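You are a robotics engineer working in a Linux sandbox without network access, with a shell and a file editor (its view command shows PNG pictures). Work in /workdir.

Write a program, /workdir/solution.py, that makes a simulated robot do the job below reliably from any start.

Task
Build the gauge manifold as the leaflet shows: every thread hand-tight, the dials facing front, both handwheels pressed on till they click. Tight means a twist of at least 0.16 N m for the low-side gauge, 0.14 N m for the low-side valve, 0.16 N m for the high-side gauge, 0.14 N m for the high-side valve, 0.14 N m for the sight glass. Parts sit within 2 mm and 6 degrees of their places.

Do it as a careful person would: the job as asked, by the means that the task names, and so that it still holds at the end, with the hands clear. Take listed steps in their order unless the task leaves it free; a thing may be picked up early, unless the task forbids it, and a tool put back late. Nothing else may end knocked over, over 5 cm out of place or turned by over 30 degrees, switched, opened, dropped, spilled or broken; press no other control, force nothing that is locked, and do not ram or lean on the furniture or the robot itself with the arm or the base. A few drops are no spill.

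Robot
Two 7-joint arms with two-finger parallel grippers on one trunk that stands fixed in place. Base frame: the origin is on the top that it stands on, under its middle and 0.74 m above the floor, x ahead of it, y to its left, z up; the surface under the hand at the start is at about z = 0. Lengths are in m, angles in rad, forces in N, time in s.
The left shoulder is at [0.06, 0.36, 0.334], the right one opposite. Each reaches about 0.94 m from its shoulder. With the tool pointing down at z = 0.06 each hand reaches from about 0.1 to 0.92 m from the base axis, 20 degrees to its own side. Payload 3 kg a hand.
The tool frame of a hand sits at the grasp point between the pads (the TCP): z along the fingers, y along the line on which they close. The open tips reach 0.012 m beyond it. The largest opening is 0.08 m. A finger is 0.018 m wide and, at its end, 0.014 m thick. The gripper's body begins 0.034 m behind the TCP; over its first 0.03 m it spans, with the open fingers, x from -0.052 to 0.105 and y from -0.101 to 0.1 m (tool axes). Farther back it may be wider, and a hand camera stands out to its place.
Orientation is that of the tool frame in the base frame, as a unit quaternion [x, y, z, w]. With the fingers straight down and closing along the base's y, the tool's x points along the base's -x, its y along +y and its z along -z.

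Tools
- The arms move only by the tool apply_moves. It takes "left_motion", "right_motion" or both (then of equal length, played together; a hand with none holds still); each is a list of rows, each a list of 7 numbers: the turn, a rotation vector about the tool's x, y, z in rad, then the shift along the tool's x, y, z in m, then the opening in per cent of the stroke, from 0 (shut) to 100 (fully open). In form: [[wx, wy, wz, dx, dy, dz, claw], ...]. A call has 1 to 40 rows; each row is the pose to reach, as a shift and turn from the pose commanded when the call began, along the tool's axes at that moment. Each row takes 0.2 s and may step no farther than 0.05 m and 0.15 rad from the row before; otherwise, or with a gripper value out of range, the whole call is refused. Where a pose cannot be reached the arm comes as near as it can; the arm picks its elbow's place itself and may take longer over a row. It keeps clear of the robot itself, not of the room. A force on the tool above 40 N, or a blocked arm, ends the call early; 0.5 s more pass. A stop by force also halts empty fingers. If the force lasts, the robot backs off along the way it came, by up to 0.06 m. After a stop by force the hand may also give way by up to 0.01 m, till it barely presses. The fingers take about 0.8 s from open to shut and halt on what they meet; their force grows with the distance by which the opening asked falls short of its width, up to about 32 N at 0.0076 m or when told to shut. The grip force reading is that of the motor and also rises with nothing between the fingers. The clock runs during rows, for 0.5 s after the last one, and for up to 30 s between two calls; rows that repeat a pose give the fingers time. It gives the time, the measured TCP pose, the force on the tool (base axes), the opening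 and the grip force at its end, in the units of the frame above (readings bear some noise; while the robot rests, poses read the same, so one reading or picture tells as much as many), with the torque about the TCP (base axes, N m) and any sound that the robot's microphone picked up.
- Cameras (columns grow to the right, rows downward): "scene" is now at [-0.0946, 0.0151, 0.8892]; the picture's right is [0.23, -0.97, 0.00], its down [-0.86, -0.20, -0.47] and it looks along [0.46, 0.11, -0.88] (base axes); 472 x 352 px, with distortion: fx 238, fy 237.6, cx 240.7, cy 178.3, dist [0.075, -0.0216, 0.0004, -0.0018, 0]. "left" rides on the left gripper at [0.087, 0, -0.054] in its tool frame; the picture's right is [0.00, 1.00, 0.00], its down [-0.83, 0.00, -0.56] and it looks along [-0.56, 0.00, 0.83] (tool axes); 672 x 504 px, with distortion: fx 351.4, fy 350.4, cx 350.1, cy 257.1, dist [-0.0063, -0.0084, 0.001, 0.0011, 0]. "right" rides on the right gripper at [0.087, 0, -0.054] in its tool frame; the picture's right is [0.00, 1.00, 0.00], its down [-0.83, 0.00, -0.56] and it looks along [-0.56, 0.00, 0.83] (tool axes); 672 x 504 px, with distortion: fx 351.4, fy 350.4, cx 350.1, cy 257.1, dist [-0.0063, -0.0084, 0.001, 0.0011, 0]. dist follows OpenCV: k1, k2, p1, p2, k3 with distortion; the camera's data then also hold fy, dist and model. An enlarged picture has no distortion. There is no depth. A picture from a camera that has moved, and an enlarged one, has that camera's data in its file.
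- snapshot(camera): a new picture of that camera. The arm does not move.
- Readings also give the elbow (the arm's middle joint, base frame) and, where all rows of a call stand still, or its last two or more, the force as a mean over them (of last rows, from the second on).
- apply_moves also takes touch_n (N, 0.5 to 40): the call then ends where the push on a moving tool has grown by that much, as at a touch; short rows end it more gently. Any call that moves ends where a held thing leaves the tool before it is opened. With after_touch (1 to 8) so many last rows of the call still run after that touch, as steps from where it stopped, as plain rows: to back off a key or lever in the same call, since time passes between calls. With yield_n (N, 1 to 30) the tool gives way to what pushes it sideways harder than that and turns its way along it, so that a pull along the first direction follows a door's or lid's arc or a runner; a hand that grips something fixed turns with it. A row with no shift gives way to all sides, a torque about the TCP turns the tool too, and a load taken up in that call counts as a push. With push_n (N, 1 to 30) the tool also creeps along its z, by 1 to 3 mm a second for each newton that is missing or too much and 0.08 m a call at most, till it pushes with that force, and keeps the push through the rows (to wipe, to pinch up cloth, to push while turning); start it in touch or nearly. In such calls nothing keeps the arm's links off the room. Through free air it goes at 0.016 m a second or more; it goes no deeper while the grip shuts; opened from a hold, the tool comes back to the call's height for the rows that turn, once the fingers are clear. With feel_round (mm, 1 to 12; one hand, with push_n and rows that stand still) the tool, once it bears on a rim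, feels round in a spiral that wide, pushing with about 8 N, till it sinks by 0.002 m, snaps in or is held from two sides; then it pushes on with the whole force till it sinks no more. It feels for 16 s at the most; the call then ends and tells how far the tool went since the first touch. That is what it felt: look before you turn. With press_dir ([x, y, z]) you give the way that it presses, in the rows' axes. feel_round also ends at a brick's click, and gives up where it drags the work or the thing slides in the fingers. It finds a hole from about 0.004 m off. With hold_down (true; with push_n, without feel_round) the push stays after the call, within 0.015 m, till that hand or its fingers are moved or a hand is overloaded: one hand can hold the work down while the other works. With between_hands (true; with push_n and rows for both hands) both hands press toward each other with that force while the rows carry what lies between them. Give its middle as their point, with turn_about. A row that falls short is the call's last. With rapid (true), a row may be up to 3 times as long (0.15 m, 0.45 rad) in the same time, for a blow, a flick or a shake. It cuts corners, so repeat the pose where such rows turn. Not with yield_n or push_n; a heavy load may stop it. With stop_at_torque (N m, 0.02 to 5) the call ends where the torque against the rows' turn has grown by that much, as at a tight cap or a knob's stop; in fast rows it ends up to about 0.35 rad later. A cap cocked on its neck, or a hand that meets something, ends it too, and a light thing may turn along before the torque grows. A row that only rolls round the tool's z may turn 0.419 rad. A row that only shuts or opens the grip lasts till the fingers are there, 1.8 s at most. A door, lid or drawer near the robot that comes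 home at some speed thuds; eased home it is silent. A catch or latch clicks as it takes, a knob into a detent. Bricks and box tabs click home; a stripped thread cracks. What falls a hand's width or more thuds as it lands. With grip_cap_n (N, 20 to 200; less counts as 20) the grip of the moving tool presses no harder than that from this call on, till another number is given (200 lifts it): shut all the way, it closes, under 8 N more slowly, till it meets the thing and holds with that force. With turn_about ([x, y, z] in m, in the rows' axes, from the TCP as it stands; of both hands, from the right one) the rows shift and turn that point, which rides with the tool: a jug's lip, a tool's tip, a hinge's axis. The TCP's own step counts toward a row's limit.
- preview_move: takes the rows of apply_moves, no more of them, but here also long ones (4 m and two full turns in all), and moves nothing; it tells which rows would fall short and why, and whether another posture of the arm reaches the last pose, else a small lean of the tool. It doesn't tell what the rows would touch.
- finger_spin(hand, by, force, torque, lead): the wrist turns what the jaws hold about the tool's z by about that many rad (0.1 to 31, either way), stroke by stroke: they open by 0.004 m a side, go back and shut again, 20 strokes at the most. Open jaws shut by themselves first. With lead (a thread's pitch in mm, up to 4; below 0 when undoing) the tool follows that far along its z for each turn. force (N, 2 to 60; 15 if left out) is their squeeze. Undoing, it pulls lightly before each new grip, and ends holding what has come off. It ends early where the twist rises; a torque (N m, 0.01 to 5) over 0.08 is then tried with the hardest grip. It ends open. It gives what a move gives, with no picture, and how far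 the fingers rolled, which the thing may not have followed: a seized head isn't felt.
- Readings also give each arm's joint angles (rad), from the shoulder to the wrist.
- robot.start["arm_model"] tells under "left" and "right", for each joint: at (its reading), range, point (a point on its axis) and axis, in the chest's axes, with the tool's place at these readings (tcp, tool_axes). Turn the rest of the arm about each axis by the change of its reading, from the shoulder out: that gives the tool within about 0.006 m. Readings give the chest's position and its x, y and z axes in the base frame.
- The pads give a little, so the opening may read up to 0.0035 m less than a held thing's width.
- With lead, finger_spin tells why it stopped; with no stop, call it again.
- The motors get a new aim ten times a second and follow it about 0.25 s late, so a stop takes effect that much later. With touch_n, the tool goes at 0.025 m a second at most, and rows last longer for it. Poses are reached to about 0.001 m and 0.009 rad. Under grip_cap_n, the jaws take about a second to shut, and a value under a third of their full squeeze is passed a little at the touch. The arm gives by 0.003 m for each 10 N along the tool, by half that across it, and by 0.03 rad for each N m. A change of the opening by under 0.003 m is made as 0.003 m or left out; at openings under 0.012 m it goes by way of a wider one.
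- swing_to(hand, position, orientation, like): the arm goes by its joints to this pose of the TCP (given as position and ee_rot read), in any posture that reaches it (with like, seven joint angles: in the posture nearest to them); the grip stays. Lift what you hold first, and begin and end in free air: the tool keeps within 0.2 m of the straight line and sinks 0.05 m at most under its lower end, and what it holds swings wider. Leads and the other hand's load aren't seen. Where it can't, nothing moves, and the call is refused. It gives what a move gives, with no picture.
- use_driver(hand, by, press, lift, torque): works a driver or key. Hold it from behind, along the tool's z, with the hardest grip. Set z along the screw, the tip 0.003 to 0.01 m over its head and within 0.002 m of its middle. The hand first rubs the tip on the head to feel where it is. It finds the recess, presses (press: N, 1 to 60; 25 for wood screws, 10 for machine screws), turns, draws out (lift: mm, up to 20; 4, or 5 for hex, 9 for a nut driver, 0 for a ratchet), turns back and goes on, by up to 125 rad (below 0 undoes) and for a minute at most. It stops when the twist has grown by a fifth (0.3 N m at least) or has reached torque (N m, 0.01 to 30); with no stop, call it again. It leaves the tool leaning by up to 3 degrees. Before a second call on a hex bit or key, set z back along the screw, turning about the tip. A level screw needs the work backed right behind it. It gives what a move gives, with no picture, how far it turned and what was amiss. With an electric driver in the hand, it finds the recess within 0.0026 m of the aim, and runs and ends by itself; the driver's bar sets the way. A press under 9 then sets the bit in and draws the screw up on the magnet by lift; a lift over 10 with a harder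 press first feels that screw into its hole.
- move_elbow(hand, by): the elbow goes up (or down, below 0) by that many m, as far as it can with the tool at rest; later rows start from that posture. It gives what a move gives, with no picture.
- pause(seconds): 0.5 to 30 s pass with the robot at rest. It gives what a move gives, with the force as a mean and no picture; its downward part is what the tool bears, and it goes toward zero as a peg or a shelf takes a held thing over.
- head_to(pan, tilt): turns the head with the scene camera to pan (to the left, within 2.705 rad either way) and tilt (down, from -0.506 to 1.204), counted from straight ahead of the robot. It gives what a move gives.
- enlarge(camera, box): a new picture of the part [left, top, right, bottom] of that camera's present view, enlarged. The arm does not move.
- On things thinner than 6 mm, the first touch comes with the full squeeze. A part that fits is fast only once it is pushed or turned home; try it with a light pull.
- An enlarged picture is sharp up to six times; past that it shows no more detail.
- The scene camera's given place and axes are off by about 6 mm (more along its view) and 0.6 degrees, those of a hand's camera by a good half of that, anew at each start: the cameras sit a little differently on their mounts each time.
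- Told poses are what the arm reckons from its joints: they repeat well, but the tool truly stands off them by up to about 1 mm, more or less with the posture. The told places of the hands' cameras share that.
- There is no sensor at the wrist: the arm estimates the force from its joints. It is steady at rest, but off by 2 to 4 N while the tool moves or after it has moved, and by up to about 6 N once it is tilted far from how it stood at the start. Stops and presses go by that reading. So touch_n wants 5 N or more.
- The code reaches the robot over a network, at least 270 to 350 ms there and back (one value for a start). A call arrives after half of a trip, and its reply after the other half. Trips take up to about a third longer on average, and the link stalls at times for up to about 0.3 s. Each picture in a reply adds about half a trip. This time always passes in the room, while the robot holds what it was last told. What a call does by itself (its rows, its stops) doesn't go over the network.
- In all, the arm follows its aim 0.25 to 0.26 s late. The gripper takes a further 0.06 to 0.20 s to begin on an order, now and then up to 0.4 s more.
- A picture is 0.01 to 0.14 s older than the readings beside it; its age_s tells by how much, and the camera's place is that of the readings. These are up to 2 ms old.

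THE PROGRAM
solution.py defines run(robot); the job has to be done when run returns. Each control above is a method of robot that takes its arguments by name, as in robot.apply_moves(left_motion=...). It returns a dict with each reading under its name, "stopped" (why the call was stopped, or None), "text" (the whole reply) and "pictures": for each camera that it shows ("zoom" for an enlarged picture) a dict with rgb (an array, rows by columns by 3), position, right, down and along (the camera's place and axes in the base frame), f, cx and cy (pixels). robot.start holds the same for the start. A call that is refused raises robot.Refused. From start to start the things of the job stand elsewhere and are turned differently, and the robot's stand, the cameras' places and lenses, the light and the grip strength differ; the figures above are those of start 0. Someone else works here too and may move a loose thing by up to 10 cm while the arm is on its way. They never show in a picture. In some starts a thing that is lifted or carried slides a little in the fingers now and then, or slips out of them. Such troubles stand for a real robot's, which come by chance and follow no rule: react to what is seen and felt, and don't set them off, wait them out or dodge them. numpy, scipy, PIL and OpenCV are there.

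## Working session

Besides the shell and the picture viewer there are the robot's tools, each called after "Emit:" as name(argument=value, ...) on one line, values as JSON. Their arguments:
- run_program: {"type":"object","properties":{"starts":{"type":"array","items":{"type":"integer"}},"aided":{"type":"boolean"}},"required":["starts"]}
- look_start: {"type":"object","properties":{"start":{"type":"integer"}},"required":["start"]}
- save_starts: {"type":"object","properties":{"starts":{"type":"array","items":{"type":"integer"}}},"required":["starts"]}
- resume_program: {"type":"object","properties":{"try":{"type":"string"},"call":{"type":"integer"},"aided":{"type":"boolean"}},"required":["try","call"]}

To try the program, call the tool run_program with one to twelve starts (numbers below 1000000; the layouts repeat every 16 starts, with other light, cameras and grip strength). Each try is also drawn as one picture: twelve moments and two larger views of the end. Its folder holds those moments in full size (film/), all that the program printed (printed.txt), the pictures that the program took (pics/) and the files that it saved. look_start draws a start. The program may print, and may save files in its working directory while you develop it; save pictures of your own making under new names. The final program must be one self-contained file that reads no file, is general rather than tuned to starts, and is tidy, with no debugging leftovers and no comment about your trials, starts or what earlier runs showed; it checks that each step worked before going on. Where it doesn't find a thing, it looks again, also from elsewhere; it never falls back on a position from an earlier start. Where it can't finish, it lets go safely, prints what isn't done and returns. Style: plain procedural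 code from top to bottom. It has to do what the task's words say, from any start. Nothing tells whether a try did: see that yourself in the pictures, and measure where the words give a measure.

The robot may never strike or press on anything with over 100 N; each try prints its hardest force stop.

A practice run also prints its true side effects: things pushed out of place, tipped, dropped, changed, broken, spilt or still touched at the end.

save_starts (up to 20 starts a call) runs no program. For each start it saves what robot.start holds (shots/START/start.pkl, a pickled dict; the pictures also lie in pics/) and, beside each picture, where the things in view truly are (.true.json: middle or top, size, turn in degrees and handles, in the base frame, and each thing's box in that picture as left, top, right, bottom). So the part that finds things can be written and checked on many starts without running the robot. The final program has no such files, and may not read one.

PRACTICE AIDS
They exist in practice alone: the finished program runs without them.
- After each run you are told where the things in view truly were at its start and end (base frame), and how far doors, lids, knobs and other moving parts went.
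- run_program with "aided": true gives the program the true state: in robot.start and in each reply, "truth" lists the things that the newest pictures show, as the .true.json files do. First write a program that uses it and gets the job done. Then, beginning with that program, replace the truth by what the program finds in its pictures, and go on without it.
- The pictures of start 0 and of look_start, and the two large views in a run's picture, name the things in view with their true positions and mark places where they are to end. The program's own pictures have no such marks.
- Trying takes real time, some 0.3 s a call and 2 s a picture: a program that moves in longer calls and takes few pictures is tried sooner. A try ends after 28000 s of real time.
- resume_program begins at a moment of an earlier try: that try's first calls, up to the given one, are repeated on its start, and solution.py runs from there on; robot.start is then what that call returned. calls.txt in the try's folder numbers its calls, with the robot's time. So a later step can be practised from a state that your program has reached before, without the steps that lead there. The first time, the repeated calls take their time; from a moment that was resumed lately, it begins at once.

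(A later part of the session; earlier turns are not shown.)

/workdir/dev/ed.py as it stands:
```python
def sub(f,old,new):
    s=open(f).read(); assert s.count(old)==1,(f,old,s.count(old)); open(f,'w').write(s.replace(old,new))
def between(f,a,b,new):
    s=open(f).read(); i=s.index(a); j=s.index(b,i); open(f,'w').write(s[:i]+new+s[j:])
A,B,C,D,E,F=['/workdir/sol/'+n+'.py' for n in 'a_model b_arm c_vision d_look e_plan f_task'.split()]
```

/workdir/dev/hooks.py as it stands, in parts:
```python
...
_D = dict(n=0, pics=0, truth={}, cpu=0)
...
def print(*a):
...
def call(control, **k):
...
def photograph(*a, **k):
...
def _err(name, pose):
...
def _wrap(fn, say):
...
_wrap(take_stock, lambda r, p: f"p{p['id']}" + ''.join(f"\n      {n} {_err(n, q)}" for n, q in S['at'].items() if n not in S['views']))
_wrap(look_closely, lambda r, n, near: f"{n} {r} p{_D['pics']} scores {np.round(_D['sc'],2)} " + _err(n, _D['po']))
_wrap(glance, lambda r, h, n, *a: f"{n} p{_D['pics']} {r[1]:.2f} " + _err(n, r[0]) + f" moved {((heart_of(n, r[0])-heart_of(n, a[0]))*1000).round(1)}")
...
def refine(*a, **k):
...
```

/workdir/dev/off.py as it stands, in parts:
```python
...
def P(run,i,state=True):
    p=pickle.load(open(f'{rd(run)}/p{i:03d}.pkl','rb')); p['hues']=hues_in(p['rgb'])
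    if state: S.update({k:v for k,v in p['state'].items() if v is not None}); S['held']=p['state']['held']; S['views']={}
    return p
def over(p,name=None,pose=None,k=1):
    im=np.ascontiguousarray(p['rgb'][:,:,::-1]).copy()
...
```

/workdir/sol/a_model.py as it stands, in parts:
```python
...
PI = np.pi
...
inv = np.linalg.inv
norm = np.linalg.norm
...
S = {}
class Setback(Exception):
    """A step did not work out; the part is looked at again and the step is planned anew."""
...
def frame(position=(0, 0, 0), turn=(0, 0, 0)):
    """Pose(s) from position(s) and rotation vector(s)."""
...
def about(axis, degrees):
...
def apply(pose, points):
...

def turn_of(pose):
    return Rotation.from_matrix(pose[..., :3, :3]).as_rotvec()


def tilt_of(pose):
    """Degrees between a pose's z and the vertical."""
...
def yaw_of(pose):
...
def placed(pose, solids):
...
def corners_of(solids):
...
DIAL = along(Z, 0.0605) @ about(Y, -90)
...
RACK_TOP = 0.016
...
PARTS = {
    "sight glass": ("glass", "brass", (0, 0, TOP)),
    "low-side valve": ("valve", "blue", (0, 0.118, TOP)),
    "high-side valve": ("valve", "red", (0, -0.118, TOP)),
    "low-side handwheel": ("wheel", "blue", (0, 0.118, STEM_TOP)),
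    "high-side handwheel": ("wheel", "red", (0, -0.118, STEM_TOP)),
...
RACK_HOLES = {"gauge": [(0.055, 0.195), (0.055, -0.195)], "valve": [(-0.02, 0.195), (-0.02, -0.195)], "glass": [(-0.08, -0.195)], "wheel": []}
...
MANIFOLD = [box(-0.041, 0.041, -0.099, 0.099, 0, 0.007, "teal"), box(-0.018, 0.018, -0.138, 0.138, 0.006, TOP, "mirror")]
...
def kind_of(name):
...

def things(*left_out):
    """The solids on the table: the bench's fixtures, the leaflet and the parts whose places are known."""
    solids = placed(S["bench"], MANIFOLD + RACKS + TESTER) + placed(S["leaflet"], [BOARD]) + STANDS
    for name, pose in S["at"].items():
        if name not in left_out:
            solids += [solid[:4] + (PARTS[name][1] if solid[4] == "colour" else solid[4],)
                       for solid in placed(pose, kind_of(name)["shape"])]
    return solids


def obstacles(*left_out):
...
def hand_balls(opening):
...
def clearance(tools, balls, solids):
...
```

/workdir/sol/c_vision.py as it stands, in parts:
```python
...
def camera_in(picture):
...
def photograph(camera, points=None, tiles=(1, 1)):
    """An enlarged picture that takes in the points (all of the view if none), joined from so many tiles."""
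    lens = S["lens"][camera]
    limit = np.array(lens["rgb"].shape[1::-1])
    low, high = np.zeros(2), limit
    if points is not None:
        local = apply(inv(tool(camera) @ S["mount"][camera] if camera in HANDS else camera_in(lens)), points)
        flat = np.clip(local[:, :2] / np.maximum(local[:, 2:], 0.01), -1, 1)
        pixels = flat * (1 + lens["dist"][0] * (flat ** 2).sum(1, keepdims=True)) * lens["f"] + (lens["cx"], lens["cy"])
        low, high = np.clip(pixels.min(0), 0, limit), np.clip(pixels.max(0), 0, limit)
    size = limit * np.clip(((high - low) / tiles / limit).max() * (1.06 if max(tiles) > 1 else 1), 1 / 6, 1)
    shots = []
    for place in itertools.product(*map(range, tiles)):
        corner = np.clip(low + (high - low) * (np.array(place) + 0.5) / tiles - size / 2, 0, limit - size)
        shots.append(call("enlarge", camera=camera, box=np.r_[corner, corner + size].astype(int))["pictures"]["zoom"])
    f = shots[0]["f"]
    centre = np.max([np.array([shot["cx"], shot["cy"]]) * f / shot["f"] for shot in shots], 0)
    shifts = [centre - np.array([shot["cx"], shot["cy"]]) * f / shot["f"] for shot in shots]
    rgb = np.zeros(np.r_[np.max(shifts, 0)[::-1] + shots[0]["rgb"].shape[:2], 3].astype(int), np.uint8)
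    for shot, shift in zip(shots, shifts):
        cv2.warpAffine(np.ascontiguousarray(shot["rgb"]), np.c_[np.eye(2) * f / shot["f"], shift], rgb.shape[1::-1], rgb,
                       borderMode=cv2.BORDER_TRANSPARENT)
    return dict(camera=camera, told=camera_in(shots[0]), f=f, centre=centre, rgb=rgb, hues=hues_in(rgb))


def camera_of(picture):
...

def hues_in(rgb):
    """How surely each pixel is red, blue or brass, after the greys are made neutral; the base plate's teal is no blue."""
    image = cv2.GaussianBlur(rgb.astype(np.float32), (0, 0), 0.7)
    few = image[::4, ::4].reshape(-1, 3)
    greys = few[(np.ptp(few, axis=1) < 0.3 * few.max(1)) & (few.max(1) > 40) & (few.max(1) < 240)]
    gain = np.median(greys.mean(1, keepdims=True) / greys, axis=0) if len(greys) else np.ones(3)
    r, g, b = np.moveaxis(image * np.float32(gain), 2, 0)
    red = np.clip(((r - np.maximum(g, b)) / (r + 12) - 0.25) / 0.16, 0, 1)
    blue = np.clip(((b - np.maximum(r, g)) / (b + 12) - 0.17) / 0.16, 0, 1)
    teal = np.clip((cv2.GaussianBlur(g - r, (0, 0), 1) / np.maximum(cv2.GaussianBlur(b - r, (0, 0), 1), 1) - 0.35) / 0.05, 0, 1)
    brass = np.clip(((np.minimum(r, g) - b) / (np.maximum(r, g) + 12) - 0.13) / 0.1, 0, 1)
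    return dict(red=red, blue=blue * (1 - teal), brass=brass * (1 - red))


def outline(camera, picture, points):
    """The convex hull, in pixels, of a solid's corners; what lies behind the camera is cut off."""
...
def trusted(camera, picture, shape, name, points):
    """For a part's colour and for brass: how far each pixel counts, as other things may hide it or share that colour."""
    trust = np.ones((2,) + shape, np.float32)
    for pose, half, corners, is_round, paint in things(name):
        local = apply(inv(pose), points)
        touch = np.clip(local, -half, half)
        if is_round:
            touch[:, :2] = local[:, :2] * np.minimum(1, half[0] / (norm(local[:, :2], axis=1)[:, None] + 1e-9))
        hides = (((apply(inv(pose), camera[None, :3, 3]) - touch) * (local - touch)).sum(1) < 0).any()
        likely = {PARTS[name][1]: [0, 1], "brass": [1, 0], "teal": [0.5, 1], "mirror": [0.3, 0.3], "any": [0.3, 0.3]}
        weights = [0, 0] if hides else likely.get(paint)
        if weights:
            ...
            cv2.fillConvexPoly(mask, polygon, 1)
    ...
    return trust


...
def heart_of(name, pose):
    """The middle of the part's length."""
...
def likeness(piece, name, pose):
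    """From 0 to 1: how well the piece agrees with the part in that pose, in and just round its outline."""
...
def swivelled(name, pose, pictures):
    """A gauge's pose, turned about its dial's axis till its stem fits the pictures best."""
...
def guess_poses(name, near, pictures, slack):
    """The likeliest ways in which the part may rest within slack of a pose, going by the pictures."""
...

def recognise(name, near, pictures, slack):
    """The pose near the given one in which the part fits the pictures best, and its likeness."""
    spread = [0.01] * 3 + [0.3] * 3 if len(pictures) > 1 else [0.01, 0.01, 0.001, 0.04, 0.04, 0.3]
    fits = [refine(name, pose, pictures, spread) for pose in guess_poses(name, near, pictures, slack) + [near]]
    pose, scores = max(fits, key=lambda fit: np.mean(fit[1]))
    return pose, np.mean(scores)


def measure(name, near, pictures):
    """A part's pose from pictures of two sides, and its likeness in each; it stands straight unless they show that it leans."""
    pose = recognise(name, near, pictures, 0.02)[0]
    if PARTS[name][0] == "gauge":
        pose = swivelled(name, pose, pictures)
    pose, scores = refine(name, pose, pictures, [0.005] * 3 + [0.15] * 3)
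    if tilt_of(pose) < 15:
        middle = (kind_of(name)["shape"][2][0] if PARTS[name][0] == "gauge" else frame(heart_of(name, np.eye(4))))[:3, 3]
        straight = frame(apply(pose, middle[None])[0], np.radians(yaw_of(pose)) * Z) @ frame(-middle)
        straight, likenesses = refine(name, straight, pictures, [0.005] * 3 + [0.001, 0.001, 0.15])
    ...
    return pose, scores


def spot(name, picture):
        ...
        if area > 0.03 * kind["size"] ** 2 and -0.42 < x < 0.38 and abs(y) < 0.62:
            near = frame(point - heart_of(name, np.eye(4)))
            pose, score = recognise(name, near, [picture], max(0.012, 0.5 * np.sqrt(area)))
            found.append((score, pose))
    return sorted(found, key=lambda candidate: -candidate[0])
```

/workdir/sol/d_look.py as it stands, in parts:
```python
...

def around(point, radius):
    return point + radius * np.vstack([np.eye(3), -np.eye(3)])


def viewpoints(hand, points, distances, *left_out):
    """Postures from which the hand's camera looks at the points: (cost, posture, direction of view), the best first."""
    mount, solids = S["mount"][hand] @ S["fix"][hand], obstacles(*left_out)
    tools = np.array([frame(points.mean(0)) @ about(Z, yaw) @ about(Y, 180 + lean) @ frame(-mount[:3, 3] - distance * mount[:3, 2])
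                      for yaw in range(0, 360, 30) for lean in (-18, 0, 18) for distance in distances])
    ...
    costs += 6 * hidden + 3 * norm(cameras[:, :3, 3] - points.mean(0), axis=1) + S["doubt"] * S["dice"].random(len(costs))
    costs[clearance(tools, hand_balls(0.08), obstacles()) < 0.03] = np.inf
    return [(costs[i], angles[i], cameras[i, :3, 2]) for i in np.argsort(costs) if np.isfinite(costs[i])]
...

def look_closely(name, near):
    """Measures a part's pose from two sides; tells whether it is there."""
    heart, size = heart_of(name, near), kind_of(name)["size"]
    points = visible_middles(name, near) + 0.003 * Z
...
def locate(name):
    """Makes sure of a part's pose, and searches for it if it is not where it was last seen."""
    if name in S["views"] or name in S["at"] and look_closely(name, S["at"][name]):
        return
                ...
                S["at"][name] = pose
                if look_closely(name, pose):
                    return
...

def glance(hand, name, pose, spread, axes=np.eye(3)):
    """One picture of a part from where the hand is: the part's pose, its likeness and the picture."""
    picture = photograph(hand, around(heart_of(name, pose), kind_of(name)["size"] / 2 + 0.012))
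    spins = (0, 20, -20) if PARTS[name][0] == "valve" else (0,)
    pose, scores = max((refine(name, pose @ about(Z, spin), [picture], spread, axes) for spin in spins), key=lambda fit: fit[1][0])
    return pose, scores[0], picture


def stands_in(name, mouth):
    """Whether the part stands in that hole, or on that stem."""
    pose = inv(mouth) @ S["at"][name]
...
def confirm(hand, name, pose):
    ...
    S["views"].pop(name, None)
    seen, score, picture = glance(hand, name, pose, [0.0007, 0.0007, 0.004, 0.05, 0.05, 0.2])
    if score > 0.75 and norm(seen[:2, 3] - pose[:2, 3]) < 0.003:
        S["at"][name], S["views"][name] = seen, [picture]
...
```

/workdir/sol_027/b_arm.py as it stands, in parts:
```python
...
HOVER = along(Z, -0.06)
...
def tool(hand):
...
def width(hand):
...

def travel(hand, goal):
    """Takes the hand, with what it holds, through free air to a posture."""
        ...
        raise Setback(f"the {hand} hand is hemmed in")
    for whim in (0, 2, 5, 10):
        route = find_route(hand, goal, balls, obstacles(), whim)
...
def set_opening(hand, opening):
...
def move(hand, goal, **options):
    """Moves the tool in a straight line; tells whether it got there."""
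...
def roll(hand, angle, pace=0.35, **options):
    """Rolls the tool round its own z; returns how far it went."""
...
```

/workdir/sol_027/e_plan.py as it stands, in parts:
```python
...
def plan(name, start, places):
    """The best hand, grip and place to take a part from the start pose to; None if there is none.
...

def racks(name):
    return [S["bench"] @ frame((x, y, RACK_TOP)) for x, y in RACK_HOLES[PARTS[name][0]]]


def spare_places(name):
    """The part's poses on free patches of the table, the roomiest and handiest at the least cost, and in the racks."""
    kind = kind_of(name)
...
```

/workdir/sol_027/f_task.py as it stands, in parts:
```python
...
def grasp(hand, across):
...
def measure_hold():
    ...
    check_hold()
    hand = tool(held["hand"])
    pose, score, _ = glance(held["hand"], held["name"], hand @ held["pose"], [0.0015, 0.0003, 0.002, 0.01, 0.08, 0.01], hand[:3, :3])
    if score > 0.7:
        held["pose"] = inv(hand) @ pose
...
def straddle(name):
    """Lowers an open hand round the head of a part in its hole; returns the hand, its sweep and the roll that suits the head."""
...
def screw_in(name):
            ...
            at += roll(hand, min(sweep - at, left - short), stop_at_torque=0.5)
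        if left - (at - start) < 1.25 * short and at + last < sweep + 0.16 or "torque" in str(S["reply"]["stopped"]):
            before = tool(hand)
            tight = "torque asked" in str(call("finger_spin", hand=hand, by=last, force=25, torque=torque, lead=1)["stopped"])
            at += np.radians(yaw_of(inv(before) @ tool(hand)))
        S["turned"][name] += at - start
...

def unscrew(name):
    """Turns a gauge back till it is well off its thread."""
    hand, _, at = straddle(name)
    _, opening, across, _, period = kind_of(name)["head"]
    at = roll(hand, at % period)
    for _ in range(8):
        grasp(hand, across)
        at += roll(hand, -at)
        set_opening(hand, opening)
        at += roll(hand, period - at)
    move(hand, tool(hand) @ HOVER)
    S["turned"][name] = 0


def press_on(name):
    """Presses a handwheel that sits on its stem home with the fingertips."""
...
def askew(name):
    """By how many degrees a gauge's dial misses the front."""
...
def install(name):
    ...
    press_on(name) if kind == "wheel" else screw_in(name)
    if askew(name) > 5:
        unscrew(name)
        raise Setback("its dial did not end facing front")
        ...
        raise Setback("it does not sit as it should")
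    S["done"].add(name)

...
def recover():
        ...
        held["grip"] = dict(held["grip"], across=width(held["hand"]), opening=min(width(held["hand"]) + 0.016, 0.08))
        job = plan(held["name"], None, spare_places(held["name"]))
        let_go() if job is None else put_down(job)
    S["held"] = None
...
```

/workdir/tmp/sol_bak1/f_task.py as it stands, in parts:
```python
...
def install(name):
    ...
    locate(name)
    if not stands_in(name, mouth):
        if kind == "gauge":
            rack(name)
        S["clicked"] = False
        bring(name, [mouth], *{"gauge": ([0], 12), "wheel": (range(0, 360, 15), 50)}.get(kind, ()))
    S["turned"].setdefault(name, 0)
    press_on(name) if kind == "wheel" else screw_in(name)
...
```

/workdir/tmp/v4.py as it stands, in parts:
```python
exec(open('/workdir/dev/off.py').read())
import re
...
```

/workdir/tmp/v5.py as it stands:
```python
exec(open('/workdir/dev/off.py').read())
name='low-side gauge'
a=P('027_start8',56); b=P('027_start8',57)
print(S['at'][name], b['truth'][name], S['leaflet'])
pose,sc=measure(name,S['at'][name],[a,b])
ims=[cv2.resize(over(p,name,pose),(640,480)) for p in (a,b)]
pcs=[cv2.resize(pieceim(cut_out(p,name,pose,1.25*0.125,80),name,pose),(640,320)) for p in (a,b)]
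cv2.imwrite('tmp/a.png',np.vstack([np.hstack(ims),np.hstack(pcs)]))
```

View /workdir/tmp/a.png

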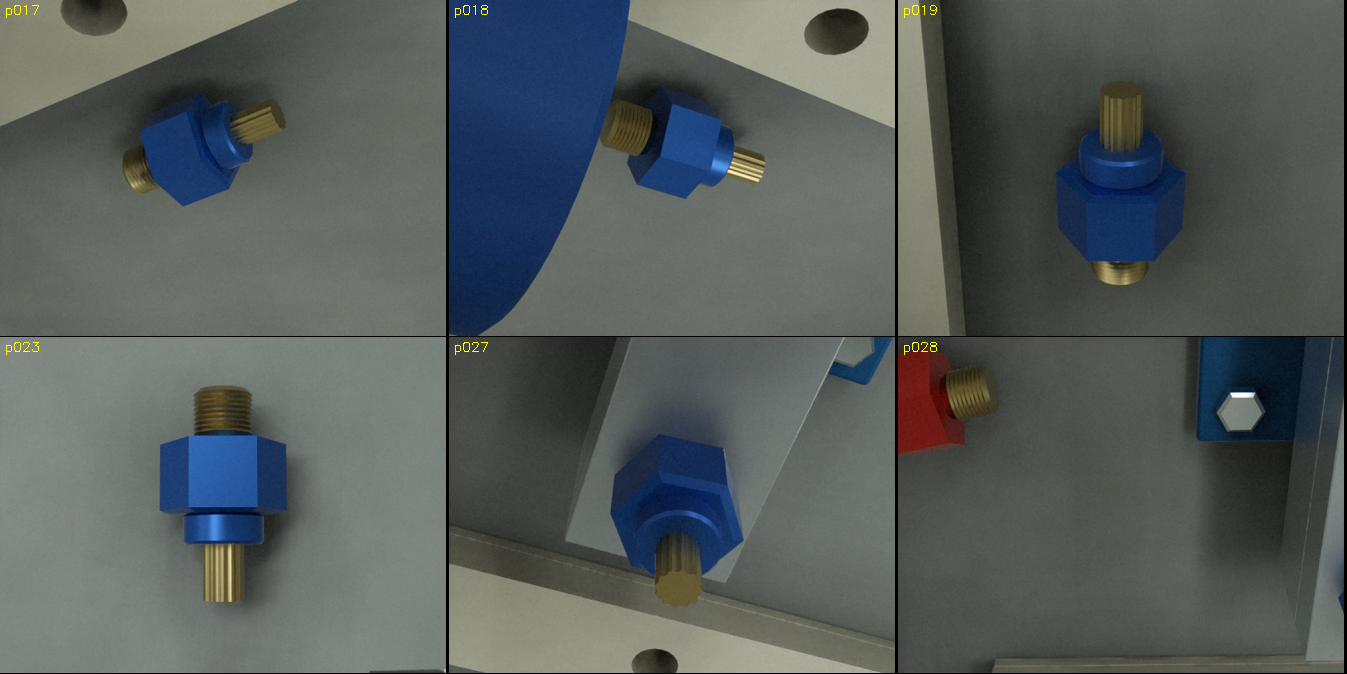

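```bash
cd /workdir && cat > tmp/e.py <<'E'
exec(open('/workdir/dev/ed.py').read())
sub(C,'weights = [0, 0] if hides else likely.get(paint)','weights = [0, 0] if hides and paint != "any" else likely.get(paint)')
between(C,'def recognise(','    if PARTS[name][0] == "gauge":\n        pose = swivelled','''def best_fit(name, guesses, pictures, spread, axes=np.eye(3)):
    """The pose in which the part fits the pictures best, starting from each of the guesses, and its likeness."""
    pose, scores = max((refine(name, guess, pictures, spread, axes) for guess in guesses), key=lambda fit: np.mean(fit[1]))
    return pose, np.mean(scores)


def measure(name, near, pictures):
    """A part's pose from pictures of two sides, and its likeness in each; it stands straight unless they show that it leans."""
    pose = best_fit(name, guess_poses(name, near, pictures, 0.02) + [near], pictures, [0.01] * 3 + [0.3] * 3)[0]
''')
sub(C,'''        middle = (kind_of(name)["shape"][2][0] if PARTS[name][0] == "gauge" else frame(heart_of(name, np.eye(4))))[:3, 3]
''','''        middle = DIAL[:3, 3] if PARTS[name][0] == "gauge" else heart_of(name, np.eye(4))
''')
sub(C,'''            near = frame(point - heart_of(name, np.eye(4)))
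            pose, score = recognise(name, near, [picture], max(0.012, 0.5 * np.sqrt(area)))
''','''            guesses = guess_poses(name, frame(point - heart_of(name, np.eye(4))), [picture], max(0.012, 0.5 * np.sqrt(area)))
            pose, score = best_fit(name, guesses, [picture], [0.01, 0.01, 0.001, 0.04, 0.04, 0.3])
            for mouth in racks(name):
                if tilt_of(pose) < 15 and norm(pose[:2, 3] - mouth[:2, 3]) < 0.014:
                    pose = frame(mouth[:3, 3] - 0.01 * Z, np.radians(yaw_of(pose)) * Z)
''')
between(E,'def racks(','def spare_places','')
sub(A,'''def things(*left_out):''','''def racks(name):
    """The mouths of the racks' holes that take this part."""
    return [S["bench"] @ frame((x, y, RACK_TOP)) for x, y in RACK_HOLES[PARTS[name][0]]]


def things(*left_out):''')
# views that show a gauge's face and stem
sub(D,'''def viewpoints(hand, points, distances, *left_out):
    """Postures from which the hand's camera looks at the points: (cost, posture, direction of view), the best first."""
    mount, solids = S["mount"][hand] @ S["fix"][hand], obstacles(*left_out)
''','''def viewpoints(hand, points, distances, name=None):
    """Postures from which the hand's camera looks at the points of a part: (cost, posture, direction of view), the best first.

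    A gauge is not looked at edge on, as that shows neither its dial nor its stem.
    """
    mount, solids = S["mount"][hand] @ S["fix"][hand], obstacles(name)
''')
sub(D,'''    costs[clearance(tools, hand_balls(0.08)''','''    if name and PARTS[name][0] == "gauge":
        costs += 8 * np.maximum(0.6 - np.abs(cameras[:, :3, 2] @ S["at"][name][:3, 0]), 0)
    costs[clearance(tools, hand_balls(0.08)''')
sub(D,'''def look_closely(name, near):
    """Measures a part's pose from two sides; tells whether it is there."""
    heart, size''','''def look_closely(name):
    """Measures a part's pose from two sides; tells whether it is there."""
    near = S["at"][name]
    heart, size''')
sub(D,'look_closely(name, S["at"][name])','look_closely(name)')
sub(D,'if look_closely(name, pose):','if look_closely(name):')
between(D,'def glance(','def stands_in(','''def glance(hand, name, pose, spread, axes=np.eye(3)):
    """One picture of a part from where the hand is: the part's pose, its likeness and the picture."""
    picture = photograph(hand, around(heart_of(name, pose), kind_of(name)["size"] / 2 + 0.012))
    guesses = pose @ about(Z, [0, 20, -20] if PARTS[name][0] == "valve" else [0])
    if PARTS[name][0] == "gauge" and S["held"]:
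        guesses = [pose, swivelled(name, pose, [picture])]
    return *best_fit(name, guesses, [picture], spread, axes), picture


''')
sub(D,'''[0.0007, 0.0007, 0.004, 0.05, 0.05, 0.2])
    if score > 0.75 and''','''[0.0005, 0.0005, 0.004, 0.02, 0.02, 0.2])
    if score > 0.7 and''')
sub(F,'''    hand = tool(held["hand"])
    pose, score, _ = glance(held["hand"], held["name"], hand @ held["pose"], [0.0015, 0.0003, 0.002, 0.01, 0.08, 0.01], hand[:3, :3])
''','''    hand, twist = tool(held["hand"]), 0.06 if held["grip"]["across"] > 0.05 else 0.01
    pose, score, _ = glance(held["hand"], held["name"], hand @ held["pose"], [0.0015, 0.0003, 0.002, twist, 0.08, twist], hand[:3, :3])
''')
sub(F,'''        if left - (at - start) < 1.25 * short and at + last < sweep + 0.16 or "torque" in str(S["reply"]["stopped"]):
            before = tool(hand)
            tight = "torque asked" in str(call("finger_spin", hand=hand, by=last, force=25, torque=torque, lead=1)["stopped"])
''','''        if left - (at - start) < 1.25 * short and at < sweep - 0.12 or "torque" in str(S["reply"]["stopped"]):
            before, by = tool(hand), np.clip(sweep - at, 0.15, last)
            tight = "torque asked" in str(call("finger_spin", hand=hand, by=by, force=25, torque=torque, lead=1)["stopped"])
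''')
sub(F,'''        job = plan(held["name"], None, spare_places(held["name"]))
''','''        places = spare_places(held["name"])
        job = plan(held["name"], None, dict(places, cost=places["cost"] + 6 * S["doubt"] * (places["depth"] > 0)))
''')
between(B,'def travel(','    for whim in','''def back_off(hand, balls):
    """Takes the hand out of a tight spot by the roomiest way: best an empty one along its fingers and a full one upward."""
    for _ in range(3):
        here = tool(hand)
        if clearance(here, balls, obstacles()) > 0.012:
            return
        slanted = about(Z, np.arange(0, 360, 45))[:, None] @ about(Y, [45, 90])
        ways = np.vstack([Z if S["held"] else -here[:3, 2], Z, slanted[..., :3, 2].reshape(-1, 3)])
        rooms = np.minimum(clearance(frame(np.linspace(0.1, 1, 10)[:, None, None] * 0.06 * ways) @ here, balls, obstacles()), 0.02)
        best = np.argmax(rooms.mean(0) + rooms.min(0) + 0.005 * (np.arange(len(ways)) == 0))
        move(hand, frame(0.06 * ways[best]) @ here, touch_n=12)
    if clearance(tool(hand), balls, obstacles()) < 0.003:
        raise Setback(f"the {hand} hand is hemmed in")


def travel(hand, goal):
    """Takes the hand, with what it holds, through free air to a posture."""
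    balls, held = hand_balls(width(hand)), S["held"]
    if held:
        points = apply(held["pose"], corners_of(kind_of(held["name"])["shape"])[::5])
        balls = np.vstack([balls, np.c_[points, np.full(len(points), 0.003)]])
    back_off(hand, balls)
''')
sub('/workdir/dev/hooks.py','_wrap(look_closely, lambda r, n, near: f"{n} {r} p{_D[\'pics\']} scores {np.round(_D[\'sc\'],2)} " + _err(n, _D[\'po\']))',
 '_wrap(measure, lambda r, n, near, p: f"{n} p{_D[\'pics\']} scores {np.round(r[1],2)} " + _err(n, r[0]))')
E
python tmp/e.py && grep -n "recognise\|look_closely" sol/*.py dev/*.py | grep -v "^dev/old" | head -20; K=gauge python tmp/v4.py 027_start8
```

```text
sol/d_look.py:87:def look_closely(name):
sol/d_look.py:117:    if name in S["views"] or name in S["at"] and look_closely(name):
sol/d_look.py:126:                if look_closely(name):
dev/x1.py:5:    look_closely('low-side valve', S['at']['low-side valve'])
027_start8 57 low-side gauge [0.87 0.87] ERR [ -5.8  -1.2 -11.4] tilt 53/104 yaw 171/-37.0 | was [0.67 0.92] ERR [ -7.9  -3.1 -13.5] 39
027_start8 63 low-side gauge [0.97 0.93] ERR [-0.6 -0.2 -0.3] tilt 44/45 yaw 24/-66.0 | was [0.98 0.93] ERR [-0.6 -0.1 -0.2] 44
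027_start8 73 low-side gauge [0.97 0.94] ERR [-0.1  1.3 -1.4] tilt 0/0 yaw -0/-91.0 | was [0.7  0.95] ERR [ 1.9  4.2 -2.7] 3
027_start8 76 low-side gauge [0.98 0.95] ERR [ 1.2 -1.  -0.8] tilt 15/18 yaw 161/-107.0 | was [0.   0.97] ERR [ 1.6  3.3 -2.8] 17
027_start8 79 low-side gauge [0.98 0.96] ERR [0.3 2.6 0.6] tilt 28/18 yaw -17/-107.0 | was [0.01 0.95] ERR [ 0.5  3.  -2.1] 19
027_start8 82 low-side gauge [0.95 0.98] ERR [ 0.  -0.6 -1.9] tilt 16/18 yaw -19/-107.0 | was [0.95 0.97] ERR [ 2.6  2.  -1.3] 25
```

```bash
cd /workdir && python tmp/v5.py >/dev/null; cat >> tmp/v5.py <<'E'
T=frame(np.array([0.516,0.311,0.037]))
for g in guess_poses(name,S['at'][name],[a,b],0.02):
    q,sc=refine(name,g,[a,b],[0.01]*3+[0.3]*3); print(heart_of(name,q),tilt_of(q),sc)
    q,sc=refine(name,swivelled(name,q,[a,b]),[a,b],[0.01]*3+[0.3]*3); print('   ',heart_of(name,q),tilt_of(q),sc)
E
python tmp/v5.py | tail -8
```

```text
[0.5112 0.2845 0.0263] 57.53575975280542 [np.float32(0.8381611), np.float32(0.84894586)]
    [0.5112 0.2855 0.0251] 51.910714722275785 [np.float32(0.83621305), np.float32(0.8551008)]
[0.5131 0.2858 0.0252] 52.56993039493556 [np.float32(0.5825614), np.float32(0.8957838)]
    [0.5105 0.314  0.0322] 68.00494654319664 [np.float32(0.7453684), np.float32(0.8272324)]
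[0.5171 0.2831 0.0256] 81.01082247451852 [np.float32(0.8349785), np.float32(0.82798046)]
    [0.5203 0.3113 0.0329] 106.69610259510334 [np.float32(0.887523), np.float32(0.8793315)]
[0.511  0.2849 0.0264] 58.20158101886611 [np.float32(0.83453214), np.float32(0.8514038)]
    [0.5102 0.3094 0.0241] 50.20484164120973 [np.float32(0.8682091), np.float32(0.8711829)]
```

View /workdir/tmp/a.png

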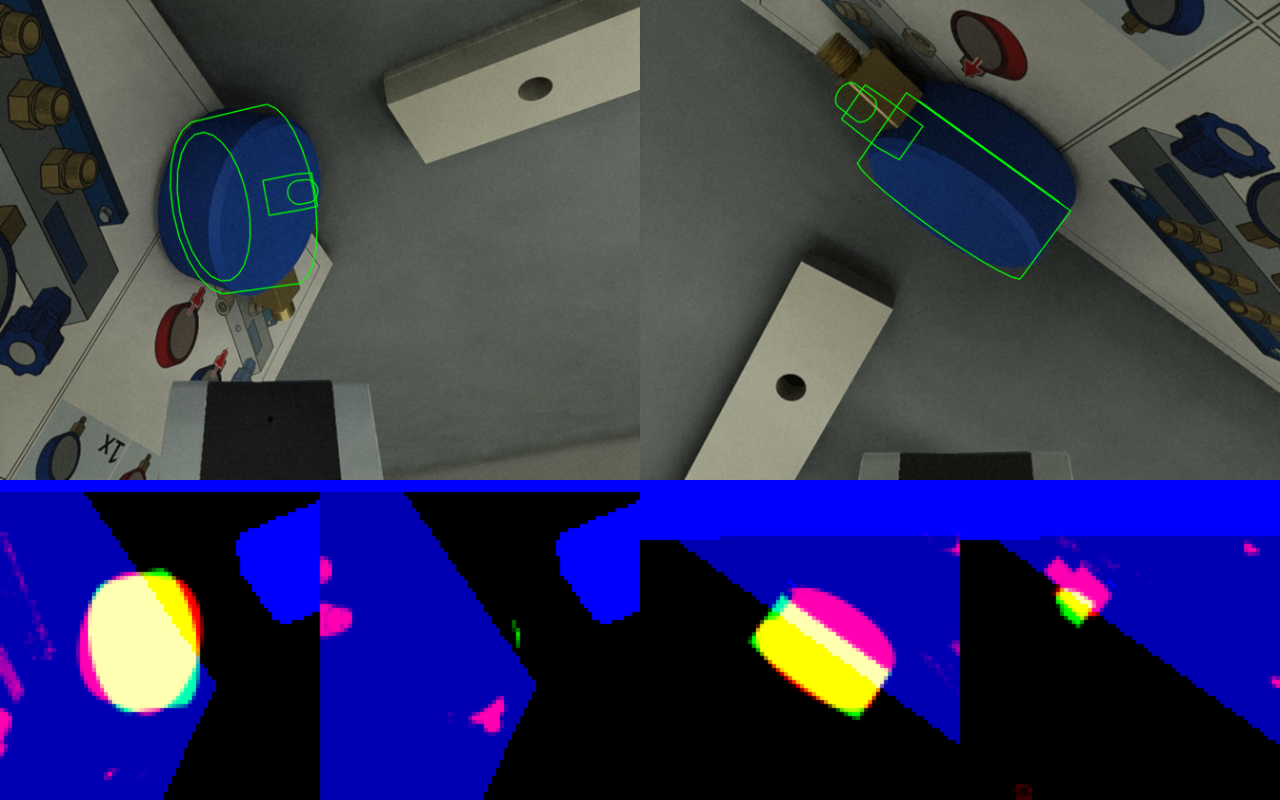

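```bash
cd /workdir && cat > tmp/e.py <<'E'
exec(open('/workdir/dev/ed.py').read())
between(C,'    pose = best_fit(name, guess_poses(name, near, pictures, 0.02)','    pose, scores = refine(name, pose, pictures, [0.005] * 3 + [0.15] * 3)','''    spread = [0.01] * 3 + [0.3] * 3
    pose, score = best_fit(name, guess_poses(name, near, pictures, 0.02) + [near], pictures, spread)
    for _ in range(2):
        heart = frame(heart_of(name, pose))
        guesses = heart @ frame(turn=np.vstack([0 * Z, around(0, 0.6)])[:7 if 0.5 < score < 0.9 else 1]) @ inv(heart) @ pose
        if PARTS[name][0] == "gauge":
            guesses = [swivelled(name, guess, pictures) for guess in guesses]
        pose, score = best_fit(name, guesses, pictures, spread)
''')
between(D,'def around(','def viewpoints','')
sub(A,'def turn_of(pose):','''def around(point, radius):
    return point + radius * np.vstack([np.eye(3), -np.eye(3)])


def turn_of(pose):''')
E
python tmp/e.py; (time python tmp/v4.py 027_start8 027_start5 > tmp/o1.txt & python tmp/v4.py 027_start11 027_start10 > tmp/o2.txt; wait); cat tmp/o1.txt tmp/o2.txt | sed 's/-side//; s/027_start//'
```

```text
8 11 sight glass [0.92 0.96] ERR [-0.4 -0.3  0.4] tilt 0/0 yaw 2/-138.0 | was [0.93 0.95] ERR [-0.1  0.2  0.7] 5
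8 18 low valve [0.94 0.9 ] ERR [-0.6 -0.5  0.9] tilt 89/90 yaw -179/-178.0 | was [0.94 0.91] ERR [-0.6 -0.4  0.8] 89
8 22 low valve [0.95 0.94] ERR [-0.3 -0.7  0.1] tilt 90/90 yaw -31/-30.0 | was [0.95 0.95] ERR [-0.3 -0.7 -0.1] 90
8 29 high valve [0. 0.] ERR [-81.6  -2.1 -12.3] tilt 18/90 yaw -4/13.0 | was [0. 0.] ERR [ -63.7   67.8 -147.2] 21
8 32 high valve [0.95 0.89] ERR [ 0.7 -0.4  0.7] tilt 86/90 yaw 13/13.0 | was [0.95 0.89] ERR [ 0.7 -0.4  0.7] 86
8 36 high valve [0.89 0.95] ERR [-0.1 -0.6  0.6] tilt 87/90 yaw -93/-90.0 | was [0.89 0.95] ERR [-0.1 -0.6  0.5] 88
8 43 low handwheel [0.92 0.91] ERR [-0.5  0.6 -0.6] tilt 0/0 yaw -7/-82.0 | was [0.92 0.91] ERR [-0.5  0.6 -0.6] 1
8 50 high handwheel [0.91 0.92] ERR [ 0.2 -0.1 -0.2] tilt 0/0 yaw 6/9.0 | was [0.91 0.92] ERR [ 0.2 -0.1 -0.1] 0
8 57 low gauge [0.97 0.98] ERR [0.5 0.1 0.5] tilt 105/104 yaw 133/-37.0 | was [0.67 0.92] ERR [ -7.9  -3.1 -13.5] 39
8 63 low gauge [0.97 0.93] ERR [-0.6 -0.1 -0.3] tilt 44/45 yaw 24/-66.0 | was [0.98 0.93] ERR [-0.6 -0.1 -0.2] 44
8 73 low gauge [0.97 0.94] ERR [-0.1  1.3 -1.4] tilt 0/0 yaw -0/-91.0 | was [0.7  0.95] ERR [ 1.9  4.2 -2.7] 3
8 76 low gauge [0.98 0.95] ERR [1.5 0.3 0.1] tilt 22/18 yaw 161/-107.0 | was [0.   0.97] ERR [ 1.6  3.3 -2.8] 17
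8 79 low gauge [0.98 0.96] ERR [0.3 2.8 0.8] tilt 29/18 yaw -17/-107.0 | was [0.01 0.95] ERR [ 0.5  3.  -2.1] 19
8 82 low gauge [0.94 0.98] ERR [-2.4 -4.1 -2.2] tilt 0/18 yaw -20/-107.0 | was [0.95 0.97] ERR [ 2.6  2.  -1.3] 25
5 11 sight glass [0.96 0.96] ERR [-0.   0.   0.1] tilt 0/0 yaw 7/156.0 | was [0.97 0.96] ERR [0.1 0.1 0.1] 1
5 18 low valve [0.86 0.95] ERR [0.6 0.1 0.9] tilt 73/73 yaw -18/161.0 | was [0.96 0.95] ERR [0.3 0.1 0.4] 74
5 22 low valve [0.95 0.93] ERR [1.1 0.2 0.3] tilt 90/90 yaw 11/8.0 | was [0.96 0.95] ERR [1.  0.2 0.3] 90
5 26 low valve [0.94 0.95] ERR [0.7 0.4 1. ] tilt 89/90 yaw -57/-60.0 | was [0.94 0.95] ERR [0.7 0.4 1. ] 88
5 33 high valve [0.91 0.96] ERR [0.2 0.1 0.2] tilt 89/90 yaw 145/145.0 | was [0.91 0.96] ERR [0.2 0.1 0.2] 89
5 37 high valve [0.9  0.95] ERR [1.  1.  0.7] tilt 88/90 yaw 123/124.0 | was [0.9  0.95] ERR [1.  1.  0.7] 88
11 11 sight glass [0.96 0.96] ERR [0.  0.8 0.2] tilt 0/0 yaw 2/170.0 | was [0.96 0.96] ERR [-0.   0.7  0.2] 1
11 14 sight glass [0. 0.] ERR [-51.6  97.1  23.3] tilt 18/0 yaw 161/162.0 | was [0. 0.] ERR [-51.6  97.7  22.8] 19
11 17 sight glass [0.95 0.92] ERR [-0.   0.4  1.5] tilt 0/0 yaw 5/162.0 | was [0.95 0.93] ERR [-0.4 -0.1  1.6] 5
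11 26 low valve [0.95 0.95] ERR [-0.  -0.1  0. ] tilt 89/90 yaw -85/-87.0 | was [0.95 0.95] ERR [-0.1 -0.1 -0.1] 89
11 30 low valve [0.95 0.96] ERR [-0.1  0.1  1.2] tilt 89/90 yaw 179/-180.0 | was [0.95 0.96] ERR [-0.1  0.1  1.2] 89
11 39 high valve [0.9  0.96] ERR [0.1 1.4 0.5] tilt 88/90 yaw 171/170.0 | was [0.9  0.96] ERR [0.1 1.4 0.5] 88
11 43 high valve [0.93 0.91] ERR [ 0.1 -0.3  0.8] tilt 89/90 yaw -179/-180.0 | was [0.93 0.91] ERR [ 0.1 -0.3  0.8] 89
11 47 high valve [0.92 0.91] ERR [ 0.1 -0.2  1.2] tilt 89/90 yaw 177/180.0 | was [0.92 0.91] ERR [ 0.1 -0.1  1.3] 90
11 54 high valve [0.79 0.9 ] ERR [-0.2 -0.1  2.4] tilt 0/0 yaw 18/132.0 | was [0.8  0.88] ERR [-0.  -0.2  2.8] 1
11 57 high valve [0.89 0.85] ERR [0.3 0.  3.2] tilt 0/0 yaw 82/141.0 | was [0.89 0.88] ERR [ 0.4 -0.5  1.9] 1
11 62 low handwheel [0.92 0.91] ERR [0.2 1.  0.2] tilt 0/0 yaw -7/159.0 | was [0.92 0.91] ERR [0.2 0.9 0.2] 0
11 71 high handwheel [0.93 0.92] ERR [-0.6  1.1  0.6] tilt 0/0 yaw -22/14.0 | was [0.93 0.92] ERR [-0.5  1.1  0.6] 1
11 78 low gauge [0.92 0.94] ERR [-0.4  1.  -1.4] tilt 0/0 yaw 36/-54.0 | was [0.93 0.94] ERR [-1.2  2.7 -1.1] 7
11 109 low gauge [0.91 0.99] ERR [-1.2  1.3 -1.8] tilt 0/0 yaw 135/45.0 | was [0.91 0.99] ERR [-1.1  1.5 -1.7] 1
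11 115 low gauge [0.93 0.98] ERR [-1.2  0.4 -1.1] tilt 0/0 yaw -2/-90.0 | was [0.95 0.99] ERR [-3.   0.3 -1.6] 3
11 118 low gauge [0.97 0.97] ERR [ 0.   1.1 -0.4] tilt 0/0 yaw -4/-92.0 | was [0.97 0.98] ERR [-1.   1.1 -0.2] 3
11 121 low gauge [0.98 0.93] ERR [-1.1  0.2 -1. ] tilt 0/0 yaw -6/-92.0 | was [0.99 0.92] ERR [-3.2 -0.3 -1.6] 4
11 124 low gauge [0.94 0.98] ERR [-0.7  1.4 -1.8] tilt 0/0 yaw -1/-92.0 | was [0.99 0.99] ERR [-1.5  1.5 -2.2] 1
11 127 high gauge [0.94 0.98] ERR [-0.9  1.4 -1.2] tilt 0/0 yaw 1/-90.0 | was [0.94 0.98] ERR [-1.   1.3 -1.3] 1
10 11 sight glass [0.95 0.95] ERR [0.8 0.  0.8] tilt 0/0 yaw 1/-121.0 | was [0.95 0.95] ERR [ 0.9 -0.   0.9] 1
10 18 low valve [0.96 0.96] ERR [0.7 0.6 1. ] tilt 90/90 yaw 77/77.0 | was [0.96 0.96] ERR [0.7 0.6 1. ] 89
10 22 low valve [0.94 0.92] ERR [0.8 0.2 1.3] tilt 89/90 yaw 2/0.0 | was [0.94 0.93] ERR [0.7 0.3 1.2] 88
10 29 high valve [0.92 0.89] ERR [ 0.8 -0.2  1.2] tilt 88/90 yaw 56/56.0 | was [0.92 0.89] ERR [ 0.8 -0.2  1.2] 88
10 33 high valve [0.89 0.95] ERR [-0.3  0.1 -0. ] tilt 90/90 yaw 62/60.0 | was [0.89 0.95] ERR [-0.3  0.1 -0. ] 90
10 40 low handwheel [0.84 0.93] ERR [-0.1  0.1 -0.8] tilt 0/0 yaw -37/-101.0 | was [0.84 0.93] ERR [ 0.1 -0.1 -0.8] 3
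10 47 high handwheel [0.93 0.94] ERR [0.6 0.6 1.3] tilt 0/0 yaw 25/-159.0 | was [0.93 0.94] ERR [0.6 0.6 1.4] 1
10 50 high handwheel [0. 0.] ERR [  -4.2   56.7 -234.9] tilt 79/0 yaw -142/-160.0 | was [0. 0.] ERR [   8.    64.6 -123.1] 88
10 53 high handwheel [0.91 0.92] ERR [-0.8 -0.1 -0.6] tilt 0/0 yaw 5/-160.0 | was [0.91 0.92] ERR [-0.8 -0.1 -0.6] 1
10 60 low gauge [0.98 0.97] ERR [-1.5 -0.5 -0.4] tilt 96/96 yaw -118/150.0 | was [0.98 0.98] ERR [-1.6 -0.4 -0.5] 96
10 71 high gauge [0.97 0.86] ERR [-0.1 -0.2  0.1] tilt 0/0 yaw -87/-176.0 | was [0.97 0.86] ERR [-0.1 -0.2  0. ] 1
real	0m15.793s
user	0m15.704s
sys	0m0.044s
```

```bash
cd /workdir && cat > tmp/e.py <<'E'
exec(open('/workdir/dev/ed.py').read())
sub(C,'''    return dict(camera=camera, told=camera_in(shots[0]), f=f, centre=centre, rgb=rgb, hues=hues_in(rgb))
''','''    picture = dict(camera=camera, told=camera_in(shots[0]), f=f, centre=centre, rgb=rgb)
    return dict(picture, hues=hues_in(picture))
''')
sub(C,'def hues_in(rgb):','def hues_in(picture):')
sub(C,'image = cv2.GaussianBlur(rgb.astype(np.float32), (0, 0), 0.7)','image = cv2.GaussianBlur(picture["rgb"].astype(np.float32), (0, 0), 0.7)')
between(C,'    teal = np.clip(','    brass = np.clip(','')
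sub(C,'''    return dict(red=red, blue=blue * (1 - teal), brass''','''    if "bench" in S:
        plate = cv2.fillConvexPoly(np.zeros_like(blue), outline(camera_of(picture), picture, corners_of(placed(S["bench"], MANIFOLD[:1]))), 1)
        teal = np.clip((cv2.GaussianBlur(g - r, (0, 0), 1) / np.maximum(cv2.GaussianBlur(b - r, (0, 0), 1), 1) - 0.35) / 0.05, 0, 1)
        blue *= 1 - teal * cv2.dilate(plate, np.ones((9, 9)))
    return dict(red=red, blue=blue, brass''')
sub('/workdir/dev/off.py',"; p['hues']=hues_in(p['rgb'])\n","\n")
sub('/workdir/dev/off.py',"S['views']={}\n    return p","S['views']={}\n    p['hues']=hues_in(p)\n    return p")
between(F,'def unscrew(','def press_on','''def unscrew(name):
    """Turns a part back till it is well off its thread."""
    _, opening, across, _, period = kind_of(name)["head"]
    hand, _, flats = straddle(name)
    at = roll(hand, flats % period)
    for _ in range(int((S["turned"][name] + 1.5 * PI) / period) + 1):
        grasp(hand, across)
        at += roll(hand, -at)
        set_opening(hand, opening)
        at += roll(hand, period - at)
    move(hand, tool(hand) @ HOVER)
    S["turned"][name] = 0


''')
between(F,'    if askew(name) > 5:\n        unscrew','    S["done"].add','''    if not stands_in(name, mouth):
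        raise Setback("it does not sit as it should")
    if kind != "wheel" and (askew(name) > 5 or S["turned"][name] < 4.5 * PI and S["at"][name][2, 3] > kind_of(name)["seat"] + 0.002):
        unscrew(name)
        raise Setback("it got tight in the wrong place")
''')
E
python tmp/e.py; python tmp/v4.py 027_start5 | head -3;  K="low-side gauge" python tmp/v4.py 027_start8 027_start11 | cut -c1-100; sed -n '/^def install/,/^def let_go/p' sol/f_task.py
```

```text
027_start5 11 sight glass [0.96 0.96] ERR [-0.   0.   0.1] tilt 0/0 yaw 7/156.0 | was [0.97 0.96] ERR [0.1 0.1 0.1] 1
027_start5 18 low-side valve [0.93 0.95] ERR [0.4 0.2 0.7] tilt 74/73 yaw -18/161.0 | was [0.96 0.95] ERR [0.3 0.1 0.4] 74
027_start5 22 low-side valve [0.96 0.95] ERR [1.  0.2 0.3] tilt 90/90 yaw 10/8.0 | was [0.96 0.95] ERR [1.  0.2 0.3] 90
027_start8 57 low-side gauge [0.97 0.98] ERR [0.5 0.1 0.4] tilt 105/104 yaw 133/-37.0 | was [0.67 0.
027_start8 63 low-side gauge [0.97 0.93] ERR [-0.6 -0.1 -0.3] tilt 44/45 yaw 24/-66.0 | was [0.98 0.
027_start8 73 low-side gauge [0.97 0.94] ERR [-0.1  1.3 -1.4] tilt 0/0 yaw -0/-91.0 | was [0.7  0.95
027_start8 76 low-side gauge [0.98 0.95] ERR [1.5 0.4 0.1] tilt 22/18 yaw 161/-107.0 | was [0.   0.9
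027_start8 79 low-side gauge [0.98 0.96] ERR [0.3 2.8 0.8] tilt 29/18 yaw -17/-107.0 | was [0.01 0.9
027_start8 82 low-side gauge [0.94 0.98] ERR [-2.4 -4.1 -2.2] tilt 0/18 yaw -20/-107.0 | was [0.95 0
027_start11 78 low-side gauge [0.92 0.94] ERR [-0.4  1.  -1.4] tilt 0/0 yaw 36/-54.0 | was [0.93 0.9
027_start11 109 low-side gauge [0.91 0.99] ERR [-1.2  1.3 -1.8] tilt 0/0 yaw 135/45.0 | was [0.91 0.
027_start11 115 low-side gauge [0.93 0.98] ERR [-1.2  0.4 -1.1] tilt 0/0 yaw -2/-90.0 | was [0.95 0.
027_start11 118 low-side gauge [0.97 0.97] ERR [ 0.   1.1 -0.4] tilt 0/0 yaw -4/-92.0 | was [0.97 0.
027_start11 121 low-side gauge [0.98 0.93] ERR [-1.1  0.2 -1. ] tilt 0/0 yaw -6/-92.0 | was [0.99 0.
027_start11 124 low-side gauge [0.94 0.98] ERR [-0.7  1.4 -1.8] tilt 0/0 yaw -1/-92.0 | was [0.99 0.
def install(name):
    """Puts one part in its place, fastens it and checks how it sits."""
    kind, mouth = PARTS[name][0], mouth_of(name)
    locate(name)
    if not stands_in(name, mouth) or askew(name) > 4 and not S["turned"].get(name):
        if kind == "gauge":
            rack(name)
        S["clicked"] = False
        bring(name, [mouth], *{"gauge": ([0], 12), "wheel": (range(0, 360, 15), 50)}.get(kind, ()))
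        if askew(name) > 4:
            raise Setback("its dial turned away from the front")
    S["turned"].setdefault(name, 0)
    press_on(name) if kind == "wheel" else screw_in(name)
    if not stands_in(name, mouth):
        raise Setback("it does not sit as it should")
    if kind != "wheel" and (askew(name) > 5 or S["turned"][name] < 4.5 * PI and S["at"][name][2, 3] > kind_of(name)["seat"] + 0.002):
        unscrew(name)
        raise Setback("it got tight in the wrong place")
    S["done"].add(name)


def let_go():Traceback (most recent call last):
  File "/workdir/tmp/v4.py", line 16, in <module>
    print(run,i,name,np.round(sc,2),err(name,pose,b['truth'][name]),'| was',m[4],m[6],m[5],flush=True)
    ~~~~~^^^^^^^^^^^^^^^^^^^^^^^^^^^^^^^^^^^^^^^^^^^^^^^^^^^^^^^^^^^^^^^^^^^^^^^^^^^^^^^^^^^^^^^^^^^^^
BrokenPipeError: [Errno 32] Broken pipe
Exception ignored on flushing sys.stdout:
BrokenPipeError: [Errno 32] Broken pipe
```

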